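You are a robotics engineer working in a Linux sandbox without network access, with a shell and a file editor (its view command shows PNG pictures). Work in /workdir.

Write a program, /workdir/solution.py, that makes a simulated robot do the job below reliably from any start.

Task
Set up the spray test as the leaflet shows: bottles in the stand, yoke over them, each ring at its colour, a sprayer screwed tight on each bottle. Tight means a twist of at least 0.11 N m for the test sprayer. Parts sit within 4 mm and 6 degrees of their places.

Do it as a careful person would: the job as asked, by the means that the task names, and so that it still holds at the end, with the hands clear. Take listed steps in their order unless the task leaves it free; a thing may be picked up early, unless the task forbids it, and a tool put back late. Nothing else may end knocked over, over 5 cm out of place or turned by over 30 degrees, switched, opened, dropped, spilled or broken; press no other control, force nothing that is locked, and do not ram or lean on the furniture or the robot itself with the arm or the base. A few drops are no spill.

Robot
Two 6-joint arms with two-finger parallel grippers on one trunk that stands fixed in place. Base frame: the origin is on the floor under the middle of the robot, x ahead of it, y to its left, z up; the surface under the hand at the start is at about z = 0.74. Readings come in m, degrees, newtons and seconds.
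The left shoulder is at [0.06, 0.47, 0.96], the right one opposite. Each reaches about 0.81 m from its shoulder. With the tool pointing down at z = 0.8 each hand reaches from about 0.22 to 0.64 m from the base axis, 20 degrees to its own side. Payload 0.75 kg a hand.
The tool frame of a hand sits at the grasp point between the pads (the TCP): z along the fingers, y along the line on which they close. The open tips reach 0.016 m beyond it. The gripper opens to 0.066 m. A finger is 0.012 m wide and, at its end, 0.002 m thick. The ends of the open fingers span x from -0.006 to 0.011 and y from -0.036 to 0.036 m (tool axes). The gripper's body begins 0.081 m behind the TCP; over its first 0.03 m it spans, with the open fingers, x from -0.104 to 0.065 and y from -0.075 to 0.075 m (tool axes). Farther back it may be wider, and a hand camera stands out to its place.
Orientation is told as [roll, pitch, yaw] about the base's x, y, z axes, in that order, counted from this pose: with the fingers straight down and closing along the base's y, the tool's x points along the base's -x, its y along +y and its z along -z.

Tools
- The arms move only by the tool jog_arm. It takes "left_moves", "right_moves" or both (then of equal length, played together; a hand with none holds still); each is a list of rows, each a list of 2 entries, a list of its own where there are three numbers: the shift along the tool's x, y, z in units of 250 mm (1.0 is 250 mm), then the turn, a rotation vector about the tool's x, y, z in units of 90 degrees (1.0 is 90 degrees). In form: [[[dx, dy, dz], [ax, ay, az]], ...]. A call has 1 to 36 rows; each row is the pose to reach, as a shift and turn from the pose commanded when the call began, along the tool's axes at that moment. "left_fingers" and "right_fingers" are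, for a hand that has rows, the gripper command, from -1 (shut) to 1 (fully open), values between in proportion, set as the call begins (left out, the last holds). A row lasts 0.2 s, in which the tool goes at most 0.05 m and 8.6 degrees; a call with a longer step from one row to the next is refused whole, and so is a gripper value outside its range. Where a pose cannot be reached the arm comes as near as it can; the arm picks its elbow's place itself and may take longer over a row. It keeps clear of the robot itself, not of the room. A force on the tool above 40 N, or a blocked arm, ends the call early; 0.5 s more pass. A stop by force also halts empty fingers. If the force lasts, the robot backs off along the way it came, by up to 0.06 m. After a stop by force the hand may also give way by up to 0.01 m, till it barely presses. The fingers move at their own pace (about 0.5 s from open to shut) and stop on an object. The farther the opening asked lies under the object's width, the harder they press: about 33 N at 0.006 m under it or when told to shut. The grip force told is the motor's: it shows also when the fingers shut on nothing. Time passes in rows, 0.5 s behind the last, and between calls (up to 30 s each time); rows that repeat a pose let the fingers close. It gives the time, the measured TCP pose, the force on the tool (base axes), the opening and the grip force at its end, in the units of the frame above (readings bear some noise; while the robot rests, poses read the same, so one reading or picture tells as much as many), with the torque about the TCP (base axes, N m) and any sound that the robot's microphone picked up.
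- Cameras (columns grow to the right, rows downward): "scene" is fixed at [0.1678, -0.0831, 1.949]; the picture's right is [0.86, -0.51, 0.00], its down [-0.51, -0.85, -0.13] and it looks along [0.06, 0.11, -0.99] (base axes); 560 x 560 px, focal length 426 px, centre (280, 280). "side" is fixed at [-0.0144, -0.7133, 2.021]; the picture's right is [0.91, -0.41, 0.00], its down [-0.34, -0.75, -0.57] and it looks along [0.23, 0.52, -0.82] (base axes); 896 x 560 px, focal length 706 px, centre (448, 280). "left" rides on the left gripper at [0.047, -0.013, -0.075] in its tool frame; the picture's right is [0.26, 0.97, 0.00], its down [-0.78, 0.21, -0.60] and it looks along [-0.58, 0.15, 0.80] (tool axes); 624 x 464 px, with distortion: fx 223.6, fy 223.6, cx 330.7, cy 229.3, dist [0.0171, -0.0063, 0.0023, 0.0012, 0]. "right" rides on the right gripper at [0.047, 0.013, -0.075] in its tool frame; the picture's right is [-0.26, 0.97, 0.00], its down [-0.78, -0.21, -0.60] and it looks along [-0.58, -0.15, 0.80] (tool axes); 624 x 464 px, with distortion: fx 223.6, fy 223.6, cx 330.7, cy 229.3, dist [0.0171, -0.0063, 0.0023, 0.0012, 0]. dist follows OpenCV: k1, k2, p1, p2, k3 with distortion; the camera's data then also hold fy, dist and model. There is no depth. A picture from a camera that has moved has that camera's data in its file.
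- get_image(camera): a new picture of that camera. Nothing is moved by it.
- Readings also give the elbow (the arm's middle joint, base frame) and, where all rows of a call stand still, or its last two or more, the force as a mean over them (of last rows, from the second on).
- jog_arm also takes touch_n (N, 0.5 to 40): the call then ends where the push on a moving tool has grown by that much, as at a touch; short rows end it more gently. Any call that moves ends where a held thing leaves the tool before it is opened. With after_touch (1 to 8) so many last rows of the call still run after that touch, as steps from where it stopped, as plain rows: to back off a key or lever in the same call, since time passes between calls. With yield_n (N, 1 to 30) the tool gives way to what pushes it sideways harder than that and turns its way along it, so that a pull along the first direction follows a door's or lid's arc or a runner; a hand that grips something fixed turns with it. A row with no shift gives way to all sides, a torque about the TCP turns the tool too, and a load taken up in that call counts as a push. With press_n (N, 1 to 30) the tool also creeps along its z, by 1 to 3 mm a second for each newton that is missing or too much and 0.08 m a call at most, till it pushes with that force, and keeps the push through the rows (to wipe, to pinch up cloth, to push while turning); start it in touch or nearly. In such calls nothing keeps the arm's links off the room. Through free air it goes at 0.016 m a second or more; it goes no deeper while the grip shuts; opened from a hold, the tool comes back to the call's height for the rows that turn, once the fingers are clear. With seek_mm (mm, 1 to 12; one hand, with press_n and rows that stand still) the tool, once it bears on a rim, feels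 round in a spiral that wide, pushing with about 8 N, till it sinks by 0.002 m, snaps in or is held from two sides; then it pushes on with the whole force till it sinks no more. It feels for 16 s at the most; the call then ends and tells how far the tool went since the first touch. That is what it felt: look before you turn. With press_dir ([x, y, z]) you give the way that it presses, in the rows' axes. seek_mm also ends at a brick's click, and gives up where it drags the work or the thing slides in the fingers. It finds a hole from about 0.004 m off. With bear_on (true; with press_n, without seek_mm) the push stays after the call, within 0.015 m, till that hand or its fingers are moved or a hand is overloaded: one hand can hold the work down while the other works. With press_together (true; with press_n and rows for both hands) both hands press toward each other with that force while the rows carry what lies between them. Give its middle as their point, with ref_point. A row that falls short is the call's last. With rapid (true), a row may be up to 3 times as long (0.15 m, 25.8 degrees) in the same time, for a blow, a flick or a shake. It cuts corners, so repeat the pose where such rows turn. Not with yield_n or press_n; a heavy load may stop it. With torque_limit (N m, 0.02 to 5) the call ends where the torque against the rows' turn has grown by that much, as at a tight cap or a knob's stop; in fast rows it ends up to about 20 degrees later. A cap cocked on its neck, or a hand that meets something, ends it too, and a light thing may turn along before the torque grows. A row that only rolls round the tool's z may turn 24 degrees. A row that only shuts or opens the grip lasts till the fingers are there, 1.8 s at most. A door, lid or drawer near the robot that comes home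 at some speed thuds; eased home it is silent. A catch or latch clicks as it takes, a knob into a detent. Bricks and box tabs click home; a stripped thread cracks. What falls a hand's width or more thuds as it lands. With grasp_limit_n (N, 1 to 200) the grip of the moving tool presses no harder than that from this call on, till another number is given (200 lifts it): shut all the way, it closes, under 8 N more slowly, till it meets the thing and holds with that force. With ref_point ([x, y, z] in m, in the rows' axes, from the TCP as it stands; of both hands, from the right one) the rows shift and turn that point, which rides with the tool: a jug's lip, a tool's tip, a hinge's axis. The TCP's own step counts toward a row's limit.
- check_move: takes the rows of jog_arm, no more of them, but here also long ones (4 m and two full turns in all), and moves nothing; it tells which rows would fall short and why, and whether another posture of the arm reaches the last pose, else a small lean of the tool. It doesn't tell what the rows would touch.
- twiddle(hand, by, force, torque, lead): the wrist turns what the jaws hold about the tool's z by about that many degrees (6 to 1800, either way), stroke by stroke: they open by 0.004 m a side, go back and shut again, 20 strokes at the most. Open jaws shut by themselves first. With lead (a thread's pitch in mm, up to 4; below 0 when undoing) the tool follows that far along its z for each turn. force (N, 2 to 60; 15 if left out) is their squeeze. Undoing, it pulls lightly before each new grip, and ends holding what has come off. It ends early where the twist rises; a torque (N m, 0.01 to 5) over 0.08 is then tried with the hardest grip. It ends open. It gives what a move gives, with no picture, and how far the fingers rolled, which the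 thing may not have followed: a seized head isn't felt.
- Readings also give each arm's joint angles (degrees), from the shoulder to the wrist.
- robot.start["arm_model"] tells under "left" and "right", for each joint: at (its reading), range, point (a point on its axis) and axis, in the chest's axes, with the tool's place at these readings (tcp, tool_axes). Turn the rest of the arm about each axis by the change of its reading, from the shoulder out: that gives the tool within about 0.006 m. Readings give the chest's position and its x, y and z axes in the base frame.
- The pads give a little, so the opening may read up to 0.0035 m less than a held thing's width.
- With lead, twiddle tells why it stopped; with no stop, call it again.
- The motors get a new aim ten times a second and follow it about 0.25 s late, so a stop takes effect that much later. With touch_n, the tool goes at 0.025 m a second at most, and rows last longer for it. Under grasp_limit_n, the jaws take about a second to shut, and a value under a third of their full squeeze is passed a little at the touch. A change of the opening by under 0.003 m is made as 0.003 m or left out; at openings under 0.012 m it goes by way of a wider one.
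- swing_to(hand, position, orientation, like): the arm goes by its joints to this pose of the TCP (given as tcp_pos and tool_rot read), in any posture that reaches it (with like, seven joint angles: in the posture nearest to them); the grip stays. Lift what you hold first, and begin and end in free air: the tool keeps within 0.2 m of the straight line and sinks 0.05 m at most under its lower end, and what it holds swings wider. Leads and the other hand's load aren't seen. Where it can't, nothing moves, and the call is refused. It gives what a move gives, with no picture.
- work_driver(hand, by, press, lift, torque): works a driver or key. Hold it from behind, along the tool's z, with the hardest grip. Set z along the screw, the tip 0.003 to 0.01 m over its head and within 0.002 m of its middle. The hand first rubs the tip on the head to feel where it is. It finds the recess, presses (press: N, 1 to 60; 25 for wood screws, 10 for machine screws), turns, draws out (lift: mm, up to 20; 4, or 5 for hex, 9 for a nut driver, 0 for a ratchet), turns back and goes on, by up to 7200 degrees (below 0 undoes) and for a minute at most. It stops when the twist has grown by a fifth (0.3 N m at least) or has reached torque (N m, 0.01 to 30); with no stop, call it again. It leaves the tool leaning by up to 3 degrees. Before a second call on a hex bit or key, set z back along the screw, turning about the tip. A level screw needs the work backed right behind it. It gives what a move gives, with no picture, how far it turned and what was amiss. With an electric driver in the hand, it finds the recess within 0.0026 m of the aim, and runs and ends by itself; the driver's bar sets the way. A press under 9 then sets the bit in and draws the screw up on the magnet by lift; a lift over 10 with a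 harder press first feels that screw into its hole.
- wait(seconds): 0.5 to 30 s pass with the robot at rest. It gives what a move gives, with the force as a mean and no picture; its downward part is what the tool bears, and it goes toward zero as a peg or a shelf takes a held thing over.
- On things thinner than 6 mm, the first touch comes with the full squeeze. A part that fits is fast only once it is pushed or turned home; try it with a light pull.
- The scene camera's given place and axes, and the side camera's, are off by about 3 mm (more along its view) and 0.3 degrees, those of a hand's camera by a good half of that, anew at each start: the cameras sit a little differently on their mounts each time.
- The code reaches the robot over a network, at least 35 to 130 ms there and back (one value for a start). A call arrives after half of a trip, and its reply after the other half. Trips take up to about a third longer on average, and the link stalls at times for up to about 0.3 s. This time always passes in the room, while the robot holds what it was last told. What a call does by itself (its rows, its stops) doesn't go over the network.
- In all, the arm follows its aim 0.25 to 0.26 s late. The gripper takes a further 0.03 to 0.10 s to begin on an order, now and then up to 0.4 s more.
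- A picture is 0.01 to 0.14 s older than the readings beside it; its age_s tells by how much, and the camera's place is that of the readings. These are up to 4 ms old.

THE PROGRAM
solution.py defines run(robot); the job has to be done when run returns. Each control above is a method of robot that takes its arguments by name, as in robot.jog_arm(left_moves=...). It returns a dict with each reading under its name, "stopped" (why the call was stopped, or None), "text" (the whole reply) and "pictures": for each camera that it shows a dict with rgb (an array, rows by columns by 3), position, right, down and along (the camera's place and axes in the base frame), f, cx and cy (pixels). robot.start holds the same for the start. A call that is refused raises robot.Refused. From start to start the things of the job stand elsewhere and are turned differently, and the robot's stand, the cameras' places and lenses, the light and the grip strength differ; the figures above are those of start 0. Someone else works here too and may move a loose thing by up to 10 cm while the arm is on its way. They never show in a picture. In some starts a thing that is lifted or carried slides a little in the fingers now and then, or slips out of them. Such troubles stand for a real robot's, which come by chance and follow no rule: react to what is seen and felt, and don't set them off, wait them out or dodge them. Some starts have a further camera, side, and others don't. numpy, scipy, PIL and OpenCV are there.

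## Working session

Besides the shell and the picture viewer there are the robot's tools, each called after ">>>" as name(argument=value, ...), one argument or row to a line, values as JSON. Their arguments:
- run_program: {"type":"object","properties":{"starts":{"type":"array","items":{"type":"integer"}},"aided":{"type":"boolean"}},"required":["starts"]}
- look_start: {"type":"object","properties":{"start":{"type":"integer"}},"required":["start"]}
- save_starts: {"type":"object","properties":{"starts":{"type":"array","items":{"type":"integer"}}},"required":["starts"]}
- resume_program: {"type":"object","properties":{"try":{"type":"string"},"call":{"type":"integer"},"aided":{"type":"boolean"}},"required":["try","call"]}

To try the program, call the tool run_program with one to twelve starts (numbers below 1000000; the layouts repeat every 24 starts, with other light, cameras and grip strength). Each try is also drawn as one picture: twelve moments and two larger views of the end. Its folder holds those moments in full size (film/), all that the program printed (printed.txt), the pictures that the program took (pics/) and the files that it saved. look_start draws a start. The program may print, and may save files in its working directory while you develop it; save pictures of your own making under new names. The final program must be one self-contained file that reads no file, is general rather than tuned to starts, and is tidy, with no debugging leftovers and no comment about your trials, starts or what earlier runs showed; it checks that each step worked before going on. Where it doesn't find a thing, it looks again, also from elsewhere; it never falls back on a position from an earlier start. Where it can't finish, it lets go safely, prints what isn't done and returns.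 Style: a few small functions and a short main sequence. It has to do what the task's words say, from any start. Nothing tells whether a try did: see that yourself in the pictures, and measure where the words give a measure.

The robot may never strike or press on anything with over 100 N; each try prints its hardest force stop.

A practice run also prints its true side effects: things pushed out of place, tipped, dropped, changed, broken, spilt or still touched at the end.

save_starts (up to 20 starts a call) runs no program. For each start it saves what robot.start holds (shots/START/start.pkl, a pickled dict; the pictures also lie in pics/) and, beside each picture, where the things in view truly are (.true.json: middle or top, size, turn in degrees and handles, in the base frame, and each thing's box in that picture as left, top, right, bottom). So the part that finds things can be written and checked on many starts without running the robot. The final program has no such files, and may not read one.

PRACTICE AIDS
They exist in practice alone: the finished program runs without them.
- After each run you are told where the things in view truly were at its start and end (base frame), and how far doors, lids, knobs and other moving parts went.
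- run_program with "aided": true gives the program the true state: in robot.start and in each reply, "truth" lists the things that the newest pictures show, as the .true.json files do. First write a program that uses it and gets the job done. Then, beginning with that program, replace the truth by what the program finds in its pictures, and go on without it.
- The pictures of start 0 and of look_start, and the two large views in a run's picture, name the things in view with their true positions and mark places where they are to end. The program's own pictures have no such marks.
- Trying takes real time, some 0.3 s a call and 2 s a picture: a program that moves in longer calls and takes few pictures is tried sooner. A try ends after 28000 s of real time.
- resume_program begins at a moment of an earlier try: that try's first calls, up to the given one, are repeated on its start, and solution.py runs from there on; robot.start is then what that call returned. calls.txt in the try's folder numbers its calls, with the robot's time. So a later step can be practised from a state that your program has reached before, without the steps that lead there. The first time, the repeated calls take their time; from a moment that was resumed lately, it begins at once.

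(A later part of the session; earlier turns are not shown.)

```bash
cd /workdir && wc -l src/*.py && diff -r tmp/src_028b src
```

```text
  129 src/a_core.py
  131 src/b_shapes.py
  312 src/c_vision.py
  250 src/d_arm.py
  211 src/e_cell.py
  123 src/f_find.py
  263 src/g_plan.py
  272 src/h_move.py
  101 src/i_screw.py
  136 src/j_main.py
 1928 total
diff -r tmp/src_028b/c_vision.py src/c_vision.py
45a46,55
> import os
> GAMMA, WIDE = float(os.environ.get('G', 2.2)), float(os.environ.get('W', 3))
> def gradients(rgb):
>     """Changes of lightness and colour along both axes. They are taken in linear light, where blur does not shift an edge."""
>     light = cv2.GaussianBlur(cv2.cvtColor((rgb / np.float32(255)) ** GAMMA, cv2.COLOR_RGB2XYZ), (0, 0), 0.65)
>     gain = (cv2.GaussianBlur(light, (0, 0), WIDE) + 0.008 ** (GAMMA / 2.2)) ** (0.733 / GAMMA - 1) * 0.733 / GAMMA
>     to_lab = np.float32([[0, 116, 0], [763, -750, 0], [0, 300, -292]])
>     return (cv2.transform(cv2.Scharr(light, -1, *d, scale=1 / 32) * gain, to_lab) for d in ((1, 0), (0, 1)))
> 
> 
59,60c69
<         lab = cv2.cvtColor(soft / 255, cv2.COLOR_RGB2Lab) * np.float32([1, 1.5, 1.5])
<         gx, gy = (cv2.Scharr(lab, -1, *d, scale=1 / 32) for d in ((1, 0), (0, 1)))
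---
>         gx, gy = gradients(self.rgb)
```

```bash
cd /workdir && cat src/a_core.py src/b_shapes.py src/c_vision.py
```

```text
import itertools
from contextlib import suppress

import cv2
import numpy as np
from scipy.spatial import cKDTree
from scipy.spatial.transform import Rotation

cv2.setNumThreads(1)
rad, deg, norm, inv = np.radians, np.degrees, np.linalg.norm, np.linalg.inv
X, Z = np.eye(3)[::2]
TABLE = 0.74
rng = np.random.default_rng(1)


class Setback(Exception):
    """A step did not go as planned; the parts have to be looked at anew."""


# ---------------------------------------------------------------- poses (4 x 4 matrices, or stacks of them)

def pose(p=(0, 0, 0), R=np.eye(3)):
    M = np.zeros(np.broadcast_shapes(np.shape(p)[:-1], np.shape(R)[:-2]) + (4, 4))
    M[..., :3, :3], M[..., :3, 3], M[..., 3, 3] = R, p, 1
    return M


def shift(x=0.0, y=0.0, z=0.0):
    return pose(np.stack(np.broadcast_arrays(x, y, z), -1))


def turn(axis, angle):
    """Pose that turns by angle (rad) about the axis 0, 1 or 2."""
    M = pose(np.zeros(np.shape(angle) + (3,)))
    i, j = (axis + 1) % 3, (axis + 2) % 3
    M[..., i, i] = M[..., j, j] = np.cos(angle)
    M[..., j, i] = np.sin(angle)
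    M[..., i, j] = -M[..., j, i]
    return M


def gap(A, B):
    """Shift and rotation vector, in the room's axes, that take pose A to pose B."""
    R = B[..., :3, :3] @ A[..., :3, :3].swapaxes(-1, -2)
    return np.concatenate([B[..., :3, 3] - A[..., :3, 3], Rotation.from_matrix(R).as_rotvec()], -1)


def nudge(M, v):
    """The pose M shifted and turned about its own origin, in the room's axes."""
    return pose(M[..., :3, 3] + v[..., :3], Rotation.from_rotvec(v[..., 3:]).as_matrix() @ M[..., :3, :3])


def carry(M, points):
    offset = M[..., None, :3, 3] if M.ndim > 2 else M[:3, 3]
    return np.asarray(points) @ M[..., :3, :3].swapaxes(-1, -2) + offset


def unit(v):
    return v / (norm(v, axis=-1, keepdims=True) + 1e-12)


def wrap(angle, period=2 * np.pi):
    return (angle + period / 2) % period - period / 2


def heading(M):
    return np.arctan2(M[..., 1, 0], M[..., 0, 0])


def lean(M):
    return np.arccos(np.clip(M[..., 2, 2], -1, 1))


def grid(*axes):
    """Every combination of the given values, as one flat array for each axis."""
    return [a.ravel() for a in np.meshgrid(*axes, indexing='ij')]


DOWN = turn(1, np.pi)


def hand_pose(p, yaw=0.0, tilt=0.0):
    """Tool pose at p: fingers down, then tipped by tilt toward the direction yaw."""
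    return pose(p) @ turn(2, yaw) @ turn(1, -tilt) @ DOWN


# ---------------------------------------------------------------- kinematics of the right arm; the left is its mirror image

SHOULDER = np.array([0.06, -0.47, 0.96])
UPPER_ARM, CROOK, FOREARM, HAND = 0.30585, rad(11.227), 0.3, 0.1997
LIMITS = rad([[-95, 120], [-85, 66], [28, 168], [-165, 165], [12, 119], [-168, 168]])
AXES = (2, 1, 1, 0, 1, 0)
LINKS = (pose(SHOULDER), pose(), turn(1, CROOK) @ shift(z=UPPER_ARM) @ turn(1, -CROOK - np.pi / 2), shift(FOREARM), pose(), pose())
FLANGE = shift(HAND) @ turn(1, np.pi / 2)


def chain(q):
    """The six joint frames and the tool frame."""
    M, frames = pose(), []
    for link, axis, angle in zip(LINKS, AXES, np.moveaxis(q, -1, 0)):
        M = M @ link @ turn(axis, angle)
        frames.append(M)
    return np.array(frames + [M @ FLANGE])


def posture(M):
    """Joint angles for a tool pose, with the elbow up and the wrist bent forward; NaN where out of reach."""
    R = M[..., :3, :3] @ FLANGE[:3, :3].T
    x, y, z = np.moveaxis(M[..., :3, 3] - R[..., 0] * HAND - SHOULDER, -1, 0)
    cosine = (x * x + y * y + z * z - UPPER_ARM ** 2 - FOREARM ** 2) / (2 * UPPER_ARM * FOREARM)
    bend, waist = np.arccos(np.where(np.abs(cosine) < 1, cosine, np.nan)), np.arctan2(y, x)
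    upper = np.arctan2(np.hypot(x, y), z) - np.arctan2(FOREARM * np.sin(bend), UPPER_ARM + FOREARM * np.cos(bend))
    W = (turn(1, np.pi / 2 - upper - bend) @ turn(2, -waist))[..., :3, :3] @ R
    return np.stack([waist, upper - CROOK, bend + CROOK, np.arctan2(W[..., 1, 0], -W[..., 2, 0]),
                     np.arccos(np.clip(W[..., 0, 0], -1, 1)), np.arctan2(W[..., 0, 1], W[..., 0, 2])], -1)


def friction_band(q):
    """Middle and half width of the band in which sag and friction leave each joint, counted from its command."""
    frames = chain(q)
    upper, fore = np.sin(q[1] + CROOK), np.cos(q[1] + q[2] - np.pi / 2)
    along = frames[6, :3, 2]
    out = along @ frames[0, :3, 0]
    roll, pitch = (np.cross(along, -Z) @ frames[k, :3, AXES[k]] for k in (3, 4))
    rising = np.array([-0.22, -0.28 + 0.42 * upper + 0.21 * fore + 0.15 * out, -0.97 + 0.9 * fore,
                       -0.16 + 0.75 * roll, -0.21 + 0.3 * pitch, -0.33])
    falling = np.array([0.18, 1.55 + 1.74 * upper + 0.1 * fore + 0.12 * out, 0.23 + 0.63 * fore,
                        0.13 + 0.75 * roll, 0.21 + 0.3 * pitch, 0.2])
    return rad(rising + falling) / 2, rad(falling - rising) / 2
from a_core import *


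# ---------------------------------------------------------------- shapes (written in mm)

def outline(a, b, r, z=0.0, n=6):
    """Rectangle of half sides a and b with corners of radius r at height z; a circle where a = b = r."""
    t = (np.arange(4 * n) + 0.5) * np.pi / 2 / n
    corners = np.c_[np.cos(t), np.sin(t)]
    return np.c_[np.sign(corners) * [a - r, b - r] + corners * r * 2 / (1 + np.cos(t[0])), z + 0 * t]


def lathe(*profile, at=(0, 0), n=6):
    return np.array([outline(r, r, r, z, n) for r, z in profile]) + [*at, 0]


def box(a, b, low, high, at=(0, 0)):
    return np.array([outline(a, b, 0, z, 1) for z in (low, high)]) + [*at, 0]


def bar(*sections):
    """Solid through rectangles, each given by (x, z) of two opposite sides and its half width."""
    return np.array([[(x0, -w, z0), (x0, w, z0), (x1, w, z1), (x1, -w, z1)] for x0, z0, x1, z1, w in sections], float)


def skin(rings):
    """Outward-facing triangles of the solid that runs through these outlines."""
    a, b = rings[:-1], np.roll(rings, -1, 1)[:-1]
    c, d = np.roll(rings, -1, 1)[1:], rings[1:]
    faces = [np.stack(f, -2).reshape(-1, 3, 3) for f in ((a, b, c), (a, c, d))]
    if not np.allclose(rings[0], rings[-1]):
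        faces += [np.stack(np.broadcast_arrays(r[0], r[1:-1], r[2:]), 1) for r in (rings[0][::-1], rings[-1])]
    faces = np.concatenate(faces)
    return faces if np.linalg.det(faces).sum() > 0 else faces[:, ::-1]


def normals(faces):
    return np.cross(faces[:, 1] - faces[:, 0], faces[:, 2] - faces[:, 0])


def spread_along(a, b, step):
    n = max(1, round(norm(b - a) / step))
    return a + (b - a) * ((np.arange(n) + 0.5) / n)[:, None]


def sprinkle(faces, step):
    """Evenly spread points on triangles."""
    area = norm(normals(faces), axis=1) / 2
    n = int(6 * area.sum() / step ** 2) + 8
    k = rng.choice(len(faces), n, p=area / area.sum())
    points = np.einsum('nk,nkd->nd', rng.dirichlet([1, 1, 1], n), faces[k])
    return points[np.unique(np.floor(points / step + 0.5) @ [1, 1e3, 1e6], return_index=True)[1]]


class Shape:
    """Coloured solids, with lines and coloured spots drawn on their upper faces; a spot of no colour is a hole."""

    def __init__(self, solids, lines=(), spots=(), step=0.004):
        self.solids = [skin(rings / 1000) for rings, _ in solids]
        self.faces = np.concatenate(self.solids)
        rows = [row for faces in self.solids for row in self.folds(faces, 0.7 * step)]
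        for line, drawn in [*((line, True) for line in lines), *spots]:
            for a, b in zip(line / 1000, np.roll(line / 1000, -1, 0)):
                wall = Z if drawn else np.cross(Z, unit(b - a))
                rows += [(p, unit(b - a), Z, wall, X * bool(drawn)) for p in spread_along(a, b, 0.7 * step)]
        self.edges = rng.permutation(np.array(rows))
        patches = [sprinkle(faces, step) for faces in self.solids]
        self.points = np.concatenate(patches)
        self.colours = np.repeat([colour for _, colour in solids], [len(patch) for patch in patches]).astype('U8')
        for rim, colour in spots:
            self.colours[self.within(rim)] = colour
        self.cut([rim for rim, colour in spots if not colour])
        self.middle = (self.faces.min((0, 1)) + self.faces.max((0, 1))) / 2
        self.radius = norm(self.faces - self.middle, axis=2).max()
        self.palette = sorted(set(self.colours) - {''})
        groups = [rng.permutation(self.points[self.colours == colour]) for colour in self.palette]
        sizes = np.sqrt([len(group) for group in groups])
        groups = [group[:int(130 * size / sizes.sum())] for group, size in zip(groups, sizes)] or [np.zeros((0, 3))]
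        self.probes = np.concatenate(groups), np.repeat(np.arange(len(groups)), [len(group) for group in groups])

    def within(self, rim):
        return np.all(np.cross(np.roll(rim, -1, 0) - rim, self.points[:, None] * 1000 - rim)[..., 2] > 0, 1)

    def cut(self, rims):
        for rim in rims:
            outside = ~self.within(rim)
            self.points, self.colours = self.points[outside], self.colours[outside]

    @staticmethod
    def folds(faces, step):
        """Points on the edges: place, direction, both faces' normals, and X where the edge is sharp."""
        sides = {}
        for face, normal in zip(faces.round(7), unit(normals(faces))):
            for a, b in zip(face, np.roll(face, 1, 0)):
                sides.setdefault(frozenset((tuple(a), tuple(b))), []).append(normal)
        for ends, pair in sides.items():
            if len(ends) == len(pair) == 2 and pair[0] @ pair[1] < 0.997:
                a, b = np.array(sorted(ends))
                for p in spread_along(a, b, step):
                    yield p, unit(b - a), *pair, X * (pair[0] @ pair[1] < 0.6)


LANES = {'blue': (54, 54), 'red': (54, -54), 'green': (-54, 54), 'yellow': (-54, -54)}

STAND = Shape([(box(86, 112, 8, 34), 'grey'), (box(86, 132, 0, 8), 'dark')]
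              + [(lathe((9, 34), (9, 93.3), (r, 93.3), (r, 106), at=(0, y), n=3), '') for r, y in ((3.7, 100), (5.6, -100))],
              [outline(23, 23, 0, 32, 1) + [x, y, 0] for x, y in LANES.values()])
STAND.cut([outline(25, 25, 0, 0, 1) + [x, y, 0] for x, y in LANES.values()])
RACK = Shape([(box(22, 115, 106, 112), ''), (box(26, 135, 0, 8), 'dark')] + [(box(22, 3, 8, 106, (0, y)), '') for y in (112, -112)])
RACK.cut([outline(8, 8, 8) + [0, y, 0] for y in (-84, -28, 28, 84)])
LEAFLET = Shape([(bar((-95.5, 0, -93, 0, 210), (54, 265, 56, 264, 210)), 'pale'), (box(95, 210, 0, 1), '')], step=0.008)
BOTTLE = Shape([(np.array([*(outline(a, a, r, z) for a, r, z in ((20.8, 7, 0), (22, 7, 3), (22, 7, 70), (19.9, 9, 76))),
                           *lathe((13.35, 81.5), (13.25, 110), (12.35, 111.5), (12.35, 114))]), 'pale')], [outline(10.3, 10.3, 10.3, 114)])
YOKE = Shape([(box(81.8, 111.7, 0, 6), 'dark'), (lathe((6, 6), (6, 18), (10, 18), (10, 38), (8.3, 40), n=4), '')],
             spots=[(outline(r, r, r, 6) + [0, y, 0], '') for r, y in ((5.2, 100), (6.9, -100))]
             + [(outline(15.2, 15.2, 15.2, 6) + [x, y, 0], '') for x, y in LANES.values()]
             + [(outline(9.8, 9.8, 9.8, 6) + [x, np.sign(y) * 92.3, 0], colour) for colour, (x, y) in LANES.items()])
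RINGS = {colour: Shape([(lathe((18.5, 0), (18.5, 10), (14.75, 10), (14.75, 0), (18.5, 0)), colour)], step=0.003) for colour in LANES}
SPRAYER = Shape([(bar(*((x, low, x, high, w) for x, low, high, w in (
    (-30.6, 43.7, 44.3, 10.4), (-27.2, 34.7, 60.4, 12), (-23.8, 25.4, 62, 12.7), (-18.4, 25.2, 64.6, 13.6), (-6, 24.4, 62, 13.8),
    (9.8, 25.6, 58.6, 13.5), (21, 31.3, 56.2, 11.7), (29, 34, 54.7, 10.3)))), 'white'),
    (lathe((15.7, 0), (15.7, 15.8), (9.2, 15.8), (9.2, 24.5)), 'white'),
    (lathe((2, -95), (2, 0), n=2), 'white'),
    (np.array([outline(9.1, 9.1, 4.1, x, 2) for x in (31, 44)])[..., ::-1] + [0, 0, 43.8], 'purple'),
    (bar((19.7, 29, 25.4, 31, 7.3), (23.9, 17, 29, 19, 7.3), (29.8, 8, 33.3, 11, 7.3), (35.5, 2.3, 40.6, 3.7, 7.3)), 'purple')], step=0.003)
FINGER = Shape([(np.array([[(x0, y0, z), (x1, y0, z), (x1, y1, z), (x0, y1, z)] for z, x0, x1, y0, y1 in (
    (16, -5, 10, -1, 4), (0, -9, 12, 0, 10), (-25, -19, 19, 2, 23), (-58, -31, 31, 4, 31), (-77, -32, 32, 4, 31))], float), '')], step=0.03)
PALM = Shape([(box(33, 78, -112, -79, (-2, 0)), ''), (box(34, 32, -215, -112), ''), (box(44, 24, -145, -98, (-75, 0)), ''),
              (box(22, 28, -135, -92, (52, 0)), '')], step=0.03)
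LIMB = Shape([(box(45, 55, -30, 330), '')], step=0.05)
PLATFORM = Shape([(box(210, 606, 767, 830, (-33, 0)), '')], step=0.1)
from b_shapes import *


# ---------------------------------------------------------------- pictures

# Bounds on log(red / green), log(green / blue) and log brightness, each counted from the table top's.
COLOURS = {'purple': ((-0.12, -3, -3), (0.12, -0.42, 1)), 'blue': ((-2, -3, -3), (-0.13, -0.36, 1)),
           'green': ((-3, -0.05, -3), (-0.22, 2, 1)), 'red': ((0.18, -0.4, -3), (3, 0.2, 1)),
           'yellow': ((-0.15, 0.2, -3), (0.22, 3, 1)), 'pale': ((-0.11, -0.18, -0.7), (-0.015, -0.05, 1)),
           'white': ((-0.13, -0.36, -0.7), (-0.03, -0.14, 1)), 'grey': ((-0.17, -0.32, -0.5), (-0.06, -0.15, 0.15)),
           'dark': ((-0.17, -0.32, -3), (-0.03, -0.1, -0.42))}
DULL = ('pale', 'white', 'grey', 'dark')


class Thing:
    def __init__(self, name, shape, place=None):
        self.name, self.shape, self.pose, self.last, self.share = name, shape, place, place, 0.0
        self.turned, self.tight = 0.0, False
        self.spots, self.shunts = np.zeros((0, 4, 4)), 0

    def points(self):
        return carry(self.pose, self.shape.points)

    def middle(self):
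        return carry(self.pose, self.shape.middle)

    def forget(self):
        if self.pose is not None:
            self.pose, self.last = None, self.pose


def cast(faces, points):
    """For points in a camera's frame, the share of the way to each at which the first face is met."""
    faces = faces[np.linalg.det(faces) < -1e-16]
    if not len(faces):
        return np.full(len(points), np.inf)
    a, b, c = (points.astype(np.float32) @ rows.T for rows in inv(faces).transpose(2, 0, 1).astype(np.float32))
    return 1 / np.where(np.minimum(np.minimum(a, b), c) >= 0, a + b + c, 0).max(1).clip(1e-9)


def camera_pose(picture):
    axes = np.transpose([picture[k] for k in ('right', 'down', 'along')])
    return pose(picture['position'], Rotation.from_matrix(axes).as_matrix())


import os
GAMMA, WIDE = float(os.environ.get('G', 2.2)), float(os.environ.get('W', 3))
def gradients(rgb):
    """Changes of lightness and colour along both axes. They are taken in linear light, where blur does not shift an edge."""
    light = cv2.GaussianBlur(cv2.cvtColor((rgb / np.float32(255)) ** GAMMA, cv2.COLOR_RGB2XYZ), (0, 0), 0.65)
    gain = (cv2.GaussianBlur(light, (0, 0), WIDE) + 0.008 ** (GAMMA / 2.2)) ** (0.733 / GAMMA - 1) * 0.733 / GAMMA
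    to_lab = np.float32([[0, 116, 0], [763, -750, 0], [0, 300, -292]])
    return (cv2.transform(cv2.Scharr(light, -1, *d, scale=1 / 32) * gain, to_lab) for d in ((1, 0), (0, 1)))


class View:
    """A picture, the place it was taken from, and the parts of the robot that stand in it."""

    def __init__(self, picture, place, table=None):
        self.pose, self.screens = place, []
        self.f, self.centre = picture['f'], np.array([picture['cx'], picture['cy']]) - 0.5
        self.rgb = picture['rgb']
        self.size = np.array(self.rgb.shape[1::-1])
        if picture.get('dist') is not None:
            K = np.array([[self.f, 0, self.centre[0]], [0, self.f, self.centre[1]], [0, 0, 1]])
            maps = cv2.initUndistortRectifyMap(K, np.array(picture['dist']), None, K, self.size, cv2.CV_32FC2)
            self.rgb = cv2.remap(self.rgb, *maps, cv2.INTER_CUBIC, borderMode=cv2.BORDER_REPLICATE)
        soft = cv2.GaussianBlur(self.rgb.astype(np.float32), (0, 0), 0.65)
        gx, gy = gradients(self.rgb)
        self.tensor = np.dstack([(gx * gx).sum(2), (gx * gy).sum(2), (gy * gy).sum(2)])
        r, g, b = np.log(soft[::2, ::2] + 6).transpose(2, 0, 1)
        self.tint = np.dstack([r - g, g - b, (r + g + b) / 3])
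        self.glare = soft[::2, ::2].min(2) > 238
        self.table = self.table_tint() if table is None else table
        self.depths = {}

    def table_tint(self):
        x, y = grid(np.arange(0.25, 0.7, 0.01), np.arange(-0.5, 0.5, 0.01))
        pixels = self.pixels(self.local(np.c_[x, y, TABLE + 0 * x]))
        tint = self.tint[tuple((pixels[self.inside(pixels)] / 2).astype(int).T[::-1])]
        warm = (tint[:, 1] > np.percentile(tint[:, 1], 90) - 0.06) & (tint[:, 2] > np.percentile(tint[:, 2], 90) - 0.5)
        return np.median(tint[warm], 0)

    def local(self, points):
        return carry(inv(self.pose), points)

    def pixels(self, local):
        return local[..., :2] * (self.f / np.maximum(local[..., 2:], 1e-4)) + self.centre

    def rays(self, pixels):
        return np.c_[(pixels - self.centre) / self.f, np.ones(len(pixels))]

    def inside(self, pixels, border=5):
        return np.all((pixels > border) & (pixels < self.size - 1 - border), -1)

    def hidden(self, points, things, slack=0.003):
        """Which points lie behind one of these things or a part of the robot."""
        local = self.local(points)
        distance = norm(local, axis=1)
        hidden = np.zeros(len(points), bool)
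        for thing in [*self.screens, *things]:
            M = inv(self.pose) @ thing.pose
            middle, radius = carry(M, thing.shape.middle), thing.shape.radius
            near = ~hidden & (norm(np.cross(local, middle), axis=1) < radius * distance) & (norm(middle) - radius < distance)
            if near.any():
                hidden[near] = cast(carry(M, thing.shape.faces), local[near]) < 1 - slack / distance[near]
        return hidden

    def depth(self, thing):
        """Window of the half-size picture that a thing takes up, and its depth there."""
        M = inv(self.pose) @ thing.pose
        if id(thing) not in self.depths or np.abs(self.depths[id(thing)][0] - M).max() > 1e-3:
            depth = np.full(self.tint.shape[:2], np.inf, np.float32)
            for faces in (carry(M, faces) for faces in thing.shape.solids):
                pixels = self.pixels(faces.reshape(-1, 3)) / 2
                (u0, v0), (u1, v1) = np.clip([pixels.min(0), pixels.max(0) + 2], 0, depth.shape[::-1]).astype(int)
                if faces[..., 2].max() > 0 and u1 > u0 and v1 > v0:
                    v, u = grid(np.arange(v0, v1), np.arange(u0, u1))
                    depth[v, u] = np.minimum(depth[v, u], cast(faces, self.rays(np.c_[u, v] * 2.0)))
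            u, v, w, h = cv2.boundingRect((depth < 10).astype(np.uint8))
            self.depths[id(thing)] = M, np.s_[v:v + h, u:u + w], depth[v:v + h, u:u + w].copy()
        return self.depths[id(thing)][1:]

    def evidence(self, colours, known):
        """Maps of how far each pixel speaks for each colour, leaving aside what the known things explain, and of their depth."""
        maps = []
        for colour in colours:
            low, high = np.array(COLOURS[colour]) + self.table
            margin = np.minimum(self.tint - low, high - self.tint) / ([0.02, 0.03, 0.15] if colour in DULL else [0.05, 0.1, 0.2])
            maps.append(np.where(self.glare & (colour in ('pale', 'white')), 0.6, margin.min(2).clip(-0.6, 1)).astype(np.float32))
        nearest = np.full(self.tint.shape[:2], np.inf, np.float32)
        explained = np.zeros(np.shape(maps), np.uint8)
        for thing in [*self.screens, *known]:
            window, depth = self.depth(thing)
            nearest[window] = np.minimum(nearest[window], depth)
            for colour, mask in zip(colours, explained):
                if colour in DULL or colour in thing.shape.palette or thing.shape is LEAFLET:
                    mask[window] |= depth < 10
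        return np.where([cv2.dilate(mask, None) for mask in explained], np.minimum(maps, 0.2), maps), nearest

    def edges(self, thing, others, most=350, framed=True):
        """Points and directions of the thing's edges that can be seen from here, in its own frame."""
        p, along, first, second, sharp = thing.shape.edges.transpose(1, 0, 2)
        sight = carry(inv(thing.pose), self.pose[:3, 3]) - p
        first, second = (first * sight).sum(1) > 0, (second * sight).sum(1) > 0
        k = np.flatnonzero((first != second) | (first & (sharp[:, 0] > 0)))[:3 * most]
        k = k[np.abs((unit(sight[k]) * along[k]).sum(1)) < 0.97]
        k = k[self.inside(self.pixels(self.local(carry(thing.pose, p[k]))))] if framed else k
        k = k[~self.hidden(carry(thing.pose, p[k]), [thing, *others])][:most]
        return p[k], along[k]

    def across(self, place, points, along):
        """Pixels of edge points, the direction across each edge, and how a shift in the room moves it that way."""
        local = self.local(carry(place, points))
        pixels = self.pixels(local)
        d = unit(self.pixels(self.local(carry(place, points + 1e-4 * along))) - pixels)
        n = np.c_[-d[:, 1], d[:, 0]]
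        z = local[:, 2:].clip(1e-3)
        return pixels, n, (np.c_[n, -(n * local[:, :2] / z).sum(1)] * self.f / z) @ self.pose[:3, :3].T

    def match(self, pixels, n, reach):
        """How far along n the likeliest edge of the picture lies from each pixel, and how clear it is (0 to 1)."""
        s = np.arange(-np.ceil(2.5 * reach + 1), np.ceil(2.5 * reach + 1) + 0.1, 0.5)
        samples = (pixels[:, None] + s[:, None] * n[:, None]).astype(np.float32)
        xx, xy, yy = cv2.remap(self.tensor, samples, None, cv2.INTER_CUBIC).transpose(2, 0, 1)
        square = (xx * n[:, :1] ** 2 + 2 * xy * n[:, :1] * n[:, 1:] + yy * n[:, 1:] ** 2).clip(0)
        g = np.sqrt(square)
        clear = (g - np.sqrt((xx + yy - square).clip(0)) - 0.3).clip(0)
        clear = (clear / (clear + 1.5))[:, 1:-1] * (g[:, 1:-1] >= np.maximum(g[:, :-2], g[:, 2:]))
        i, k = np.arange(len(n)), (clear * np.exp(-0.5 * (s[1:-1] / reach) ** 2)).argmax(1)
        a, b, c = g[i, k], g[i, k + 1], g[i, k + 2]
        return s[k + 1] + 0.25 * (a - c) / np.minimum(a - 2 * b + c, -1e-6) * (clear[i, k] > 0), clear[i, k]

    def pull(self, place, edges, reach):
        """How a thing's pose would have to change to fit the picture: Jacobian, misses and weights."""
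        pixels, n, lever = self.across(place, *edges)
        return np.c_[lever, np.cross(edges[0] @ place[:3, :3].T, lever)], *self.match(pixels, n, reach)


# ---------------------------------------------------------------- fitting shapes to pictures

def spread(mm, degrees):
    """Uncertainty of a pose: mm along and degrees about three axes, each one number or three."""
    return np.r_[np.broadcast_to(mm, 3) / 1000, rad(np.broadcast_to(degrees, 3))]


FREE = spread(30, 30)
STANDING = spread((30, 30, 0.3), (0.2, 0.2, 30))


class Fit:
    """Moves a thing till its edges lie on those in the views, keeping within doubt (told in a frame) of where it was.
    It may begin from another pose than that."""

    def __init__(self, thing, views, others, doubt=FREE, frame=None, reaches=(4, 3, 2, 1.5, 1, 1), begin=None):
        start, root = thing.pose, np.eye(6)
        if frame is not None:
            root[:3, 3:] = np.cross(np.eye(3), start[:3, 3] - frame[:3, 3])
            root = np.kron(np.eye(2), frame[:3, :3].T) @ root
        prior = root.T / doubt ** 2 @ root
        thing.pose = self.pose = start if begin is None else begin
        self.share, self.count, self.merit, self.information = 0.0, 0, 0.0, np.zeros((6, 6))
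        for k, reach in enumerate(reaches):
            if k % 2 == 0:
                seen = [(view, edges) for view in views for edges in [view.edges(thing, others)] if len(edges[0]) > 8]
            if not seen:
                return
            J, miss, clear = (np.concatenate(a) for a in zip(*(view.pull(thing.pose, edges, reach) for view, edges in seen)))
            step, offset = np.zeros(6), gap(start, thing.pose)
            for _ in range(4):
                weighted = J.T * clear / 4 / (1 + ((miss - J @ step) / reach) ** 2) ** 2
                step = np.linalg.solve(weighted @ J + prior, weighted @ miss - prior @ offset)
            thing.pose = self.pose = nudge(thing.pose, step)
        found = (clear > 0.2) & (np.abs(miss - J @ step) < np.maximum(0.9, 0.0006 * norm(J[:, :3], axis=1)))
        self.share, self.count, self.information = found.mean(), len(found), weighted @ J
        self.merit = found.sum() / (len(found) + 20) - 0.004 * (offset + step) @ prior @ (offset + step)


def scattered(place, doubt, frame, n):
    """Random poses within doubt (told in a frame) of a place."""
    return frame @ nudge(pose(), rng.normal(size=(n, 6)) * doubt) @ inv(frame) @ place


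def likeliest(shape, place, view, others, doubt, frame):
    """The best fit of a shape to one view within doubt of a place. Unless the first one is plain, many more are tried."""
    best = Fit(Thing('', shape, place), [view], others, doubt, frame, (5, 4, 3, 2, 1.5, 1.5))
    for k, begin in enumerate(scattered(place, doubt, frame, 50)):
        if best.count < 70 or best.share > (0.82 if k < 20 else 0.68):
            break
        fit = Fit(Thing('', shape, place), [view], others, doubt, frame, (12, 8, 6, 4, 3, 2, 1.5, 1.5), begin)
        best = fit if fit.merit > best.merit + 0.01 else best
    return best


class Search:
    """Finds a shape in several views by its colours."""

    def __init__(self, shape, views, known):
        self.shape, self.views, self.known = shape, views, known
        self.maps = [view.evidence(shape.palette, known) for view in views]

    def votes(self, points, colours):
        """Sum over the views of what speaks for these colours at these points, and the number of views that see each."""
        total, count = np.zeros((2, *points.shape[:-1]), np.float32)
        for view, (maps, nearest) in zip(self.views, self.maps):
            M = np.float32(np.array([[view.f / 2, 0, view.centre[0] / 2 + 0.5], [0, view.f / 2, view.centre[1] / 2 + 0.5], [0, 0, 1]])
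                           @ inv(view.pose)[:3])
            u, v, z = (M[:, :3] @ np.float32(points).reshape(-1, 3).T + M[:, 3:]).reshape(3, *total.shape)
            z = np.maximum(z, 1e-3)
            u, v, (h, w) = u / z, v / z, nearest.shape
            seen = (u > 0) & (u < w) & (v > 0) & (v < h)
            index = (v.astype(np.int32) * w + u.astype(np.int32)) * seen
            seen &= z < nearest.take(index) + 0.004
            total += maps.take(index + colours * (h * w)) * seen
            count += seen
        return total, count

    def score(self, poses):
        points, colours = self.shape.probes
        batches = np.array_split(poses, len(poses) // 2000 + 1)
        return np.concatenate([self.votes(carry(M, points), colours)[0].mean(1) for M in batches])

    def agreement(self, place):
        """Mean evidence for the shape at this place (-0.6 to 1), and from how many views it is seen on average."""
        total, count = self.votes(carry(place, self.shape.probes[0]), self.shape.probes[1])
        return total.sum() / max(count.sum(), 1), count.mean()

    def climb(self, poses, doubt, keep=5):
        """The best few of these poses, each improved by ever smaller random steps."""
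        points, best = self.shape.probes[0], []
        ranked = poses[np.argsort(-self.score(poses))[:300]]
        while len(ranked) and len(best) < keep:
            best.append(ranked[0] @ pose(self.shape.middle))
            ranked = ranked[norm(carry(ranked, points) - carry(ranked[0], points), axis=2).mean(1) > 0.4 * self.shape.radius]
        best = np.array(best)
        for size in np.geomspace(1, 0.12, 9):
            steps = rng.normal(0, size, (len(best), 70, 6)) * doubt
            steps[:, 0] = 0
            tries = nudge(np.repeat(best, 70, 0), steps.reshape(-1, 6))
            scores = self.score(tries @ pose(-self.shape.middle)).reshape(-1, 70)
            best = tries[scores.argmax(1) + 70 * np.arange(len(best))]
        return best @ pose(-self.shape.middle)

    def best(self, poses, doubt, frame=None):
        """The one of these poses that fits best by edges and colours once it is fitted, as a thing."""
        found = []
        for place in poses:
            thing = Thing('', self.shape, place)
            thing.share = Fit(thing, self.views, self.known, doubt, frame, (5, 4, 3, 2, 1.5, 1)).share
            found.append((thing, thing.share + 0.3 * self.agreement(thing.pose)[0]))
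        return max(found, key=lambda row: row[1])[0]


class OutlineSearch(Search):
    """Finds a large shape by its edges, too; from the typical pose it shows about the same ones."""

    def __init__(self, shape, views, known, typical):
        super().__init__(shape, views, known)
        self.fields = []
        for view in views:
            xx, xy, yy = view.tensor.transpose(2, 0, 1)
            field = cv2.GaussianBlur(np.dstack([xx - yy, 2 * xy]) / (xx + yy + 9)[..., None], (0, 0), 1.8)
            self.fields.append((field.view(np.complex64)[..., 0], *view.edges(Thing('', shape, typical), [], 110, False)))

    def score(self, poses):
        total = 0.15 * super().score(poses)
        for view, (field, points, along) in zip(self.views, self.fields):
            for batch in np.array_split(np.arange(len(poses)), len(poses) // 2000 + 1):
                a, b = (view.pixels(view.local(carry(poses[batch], p))) for p in (points, points + 0.001 * along))
                u, v = np.moveaxis(np.clip(a + 0.5, 0, view.size - 1).astype(int), 2, 0)
                total[batch] -= ((field[v, u] * (unit(b - a) @ [1, -1j]) ** 2).real * view.inside(a)).sum(1) / 110
        return total
```

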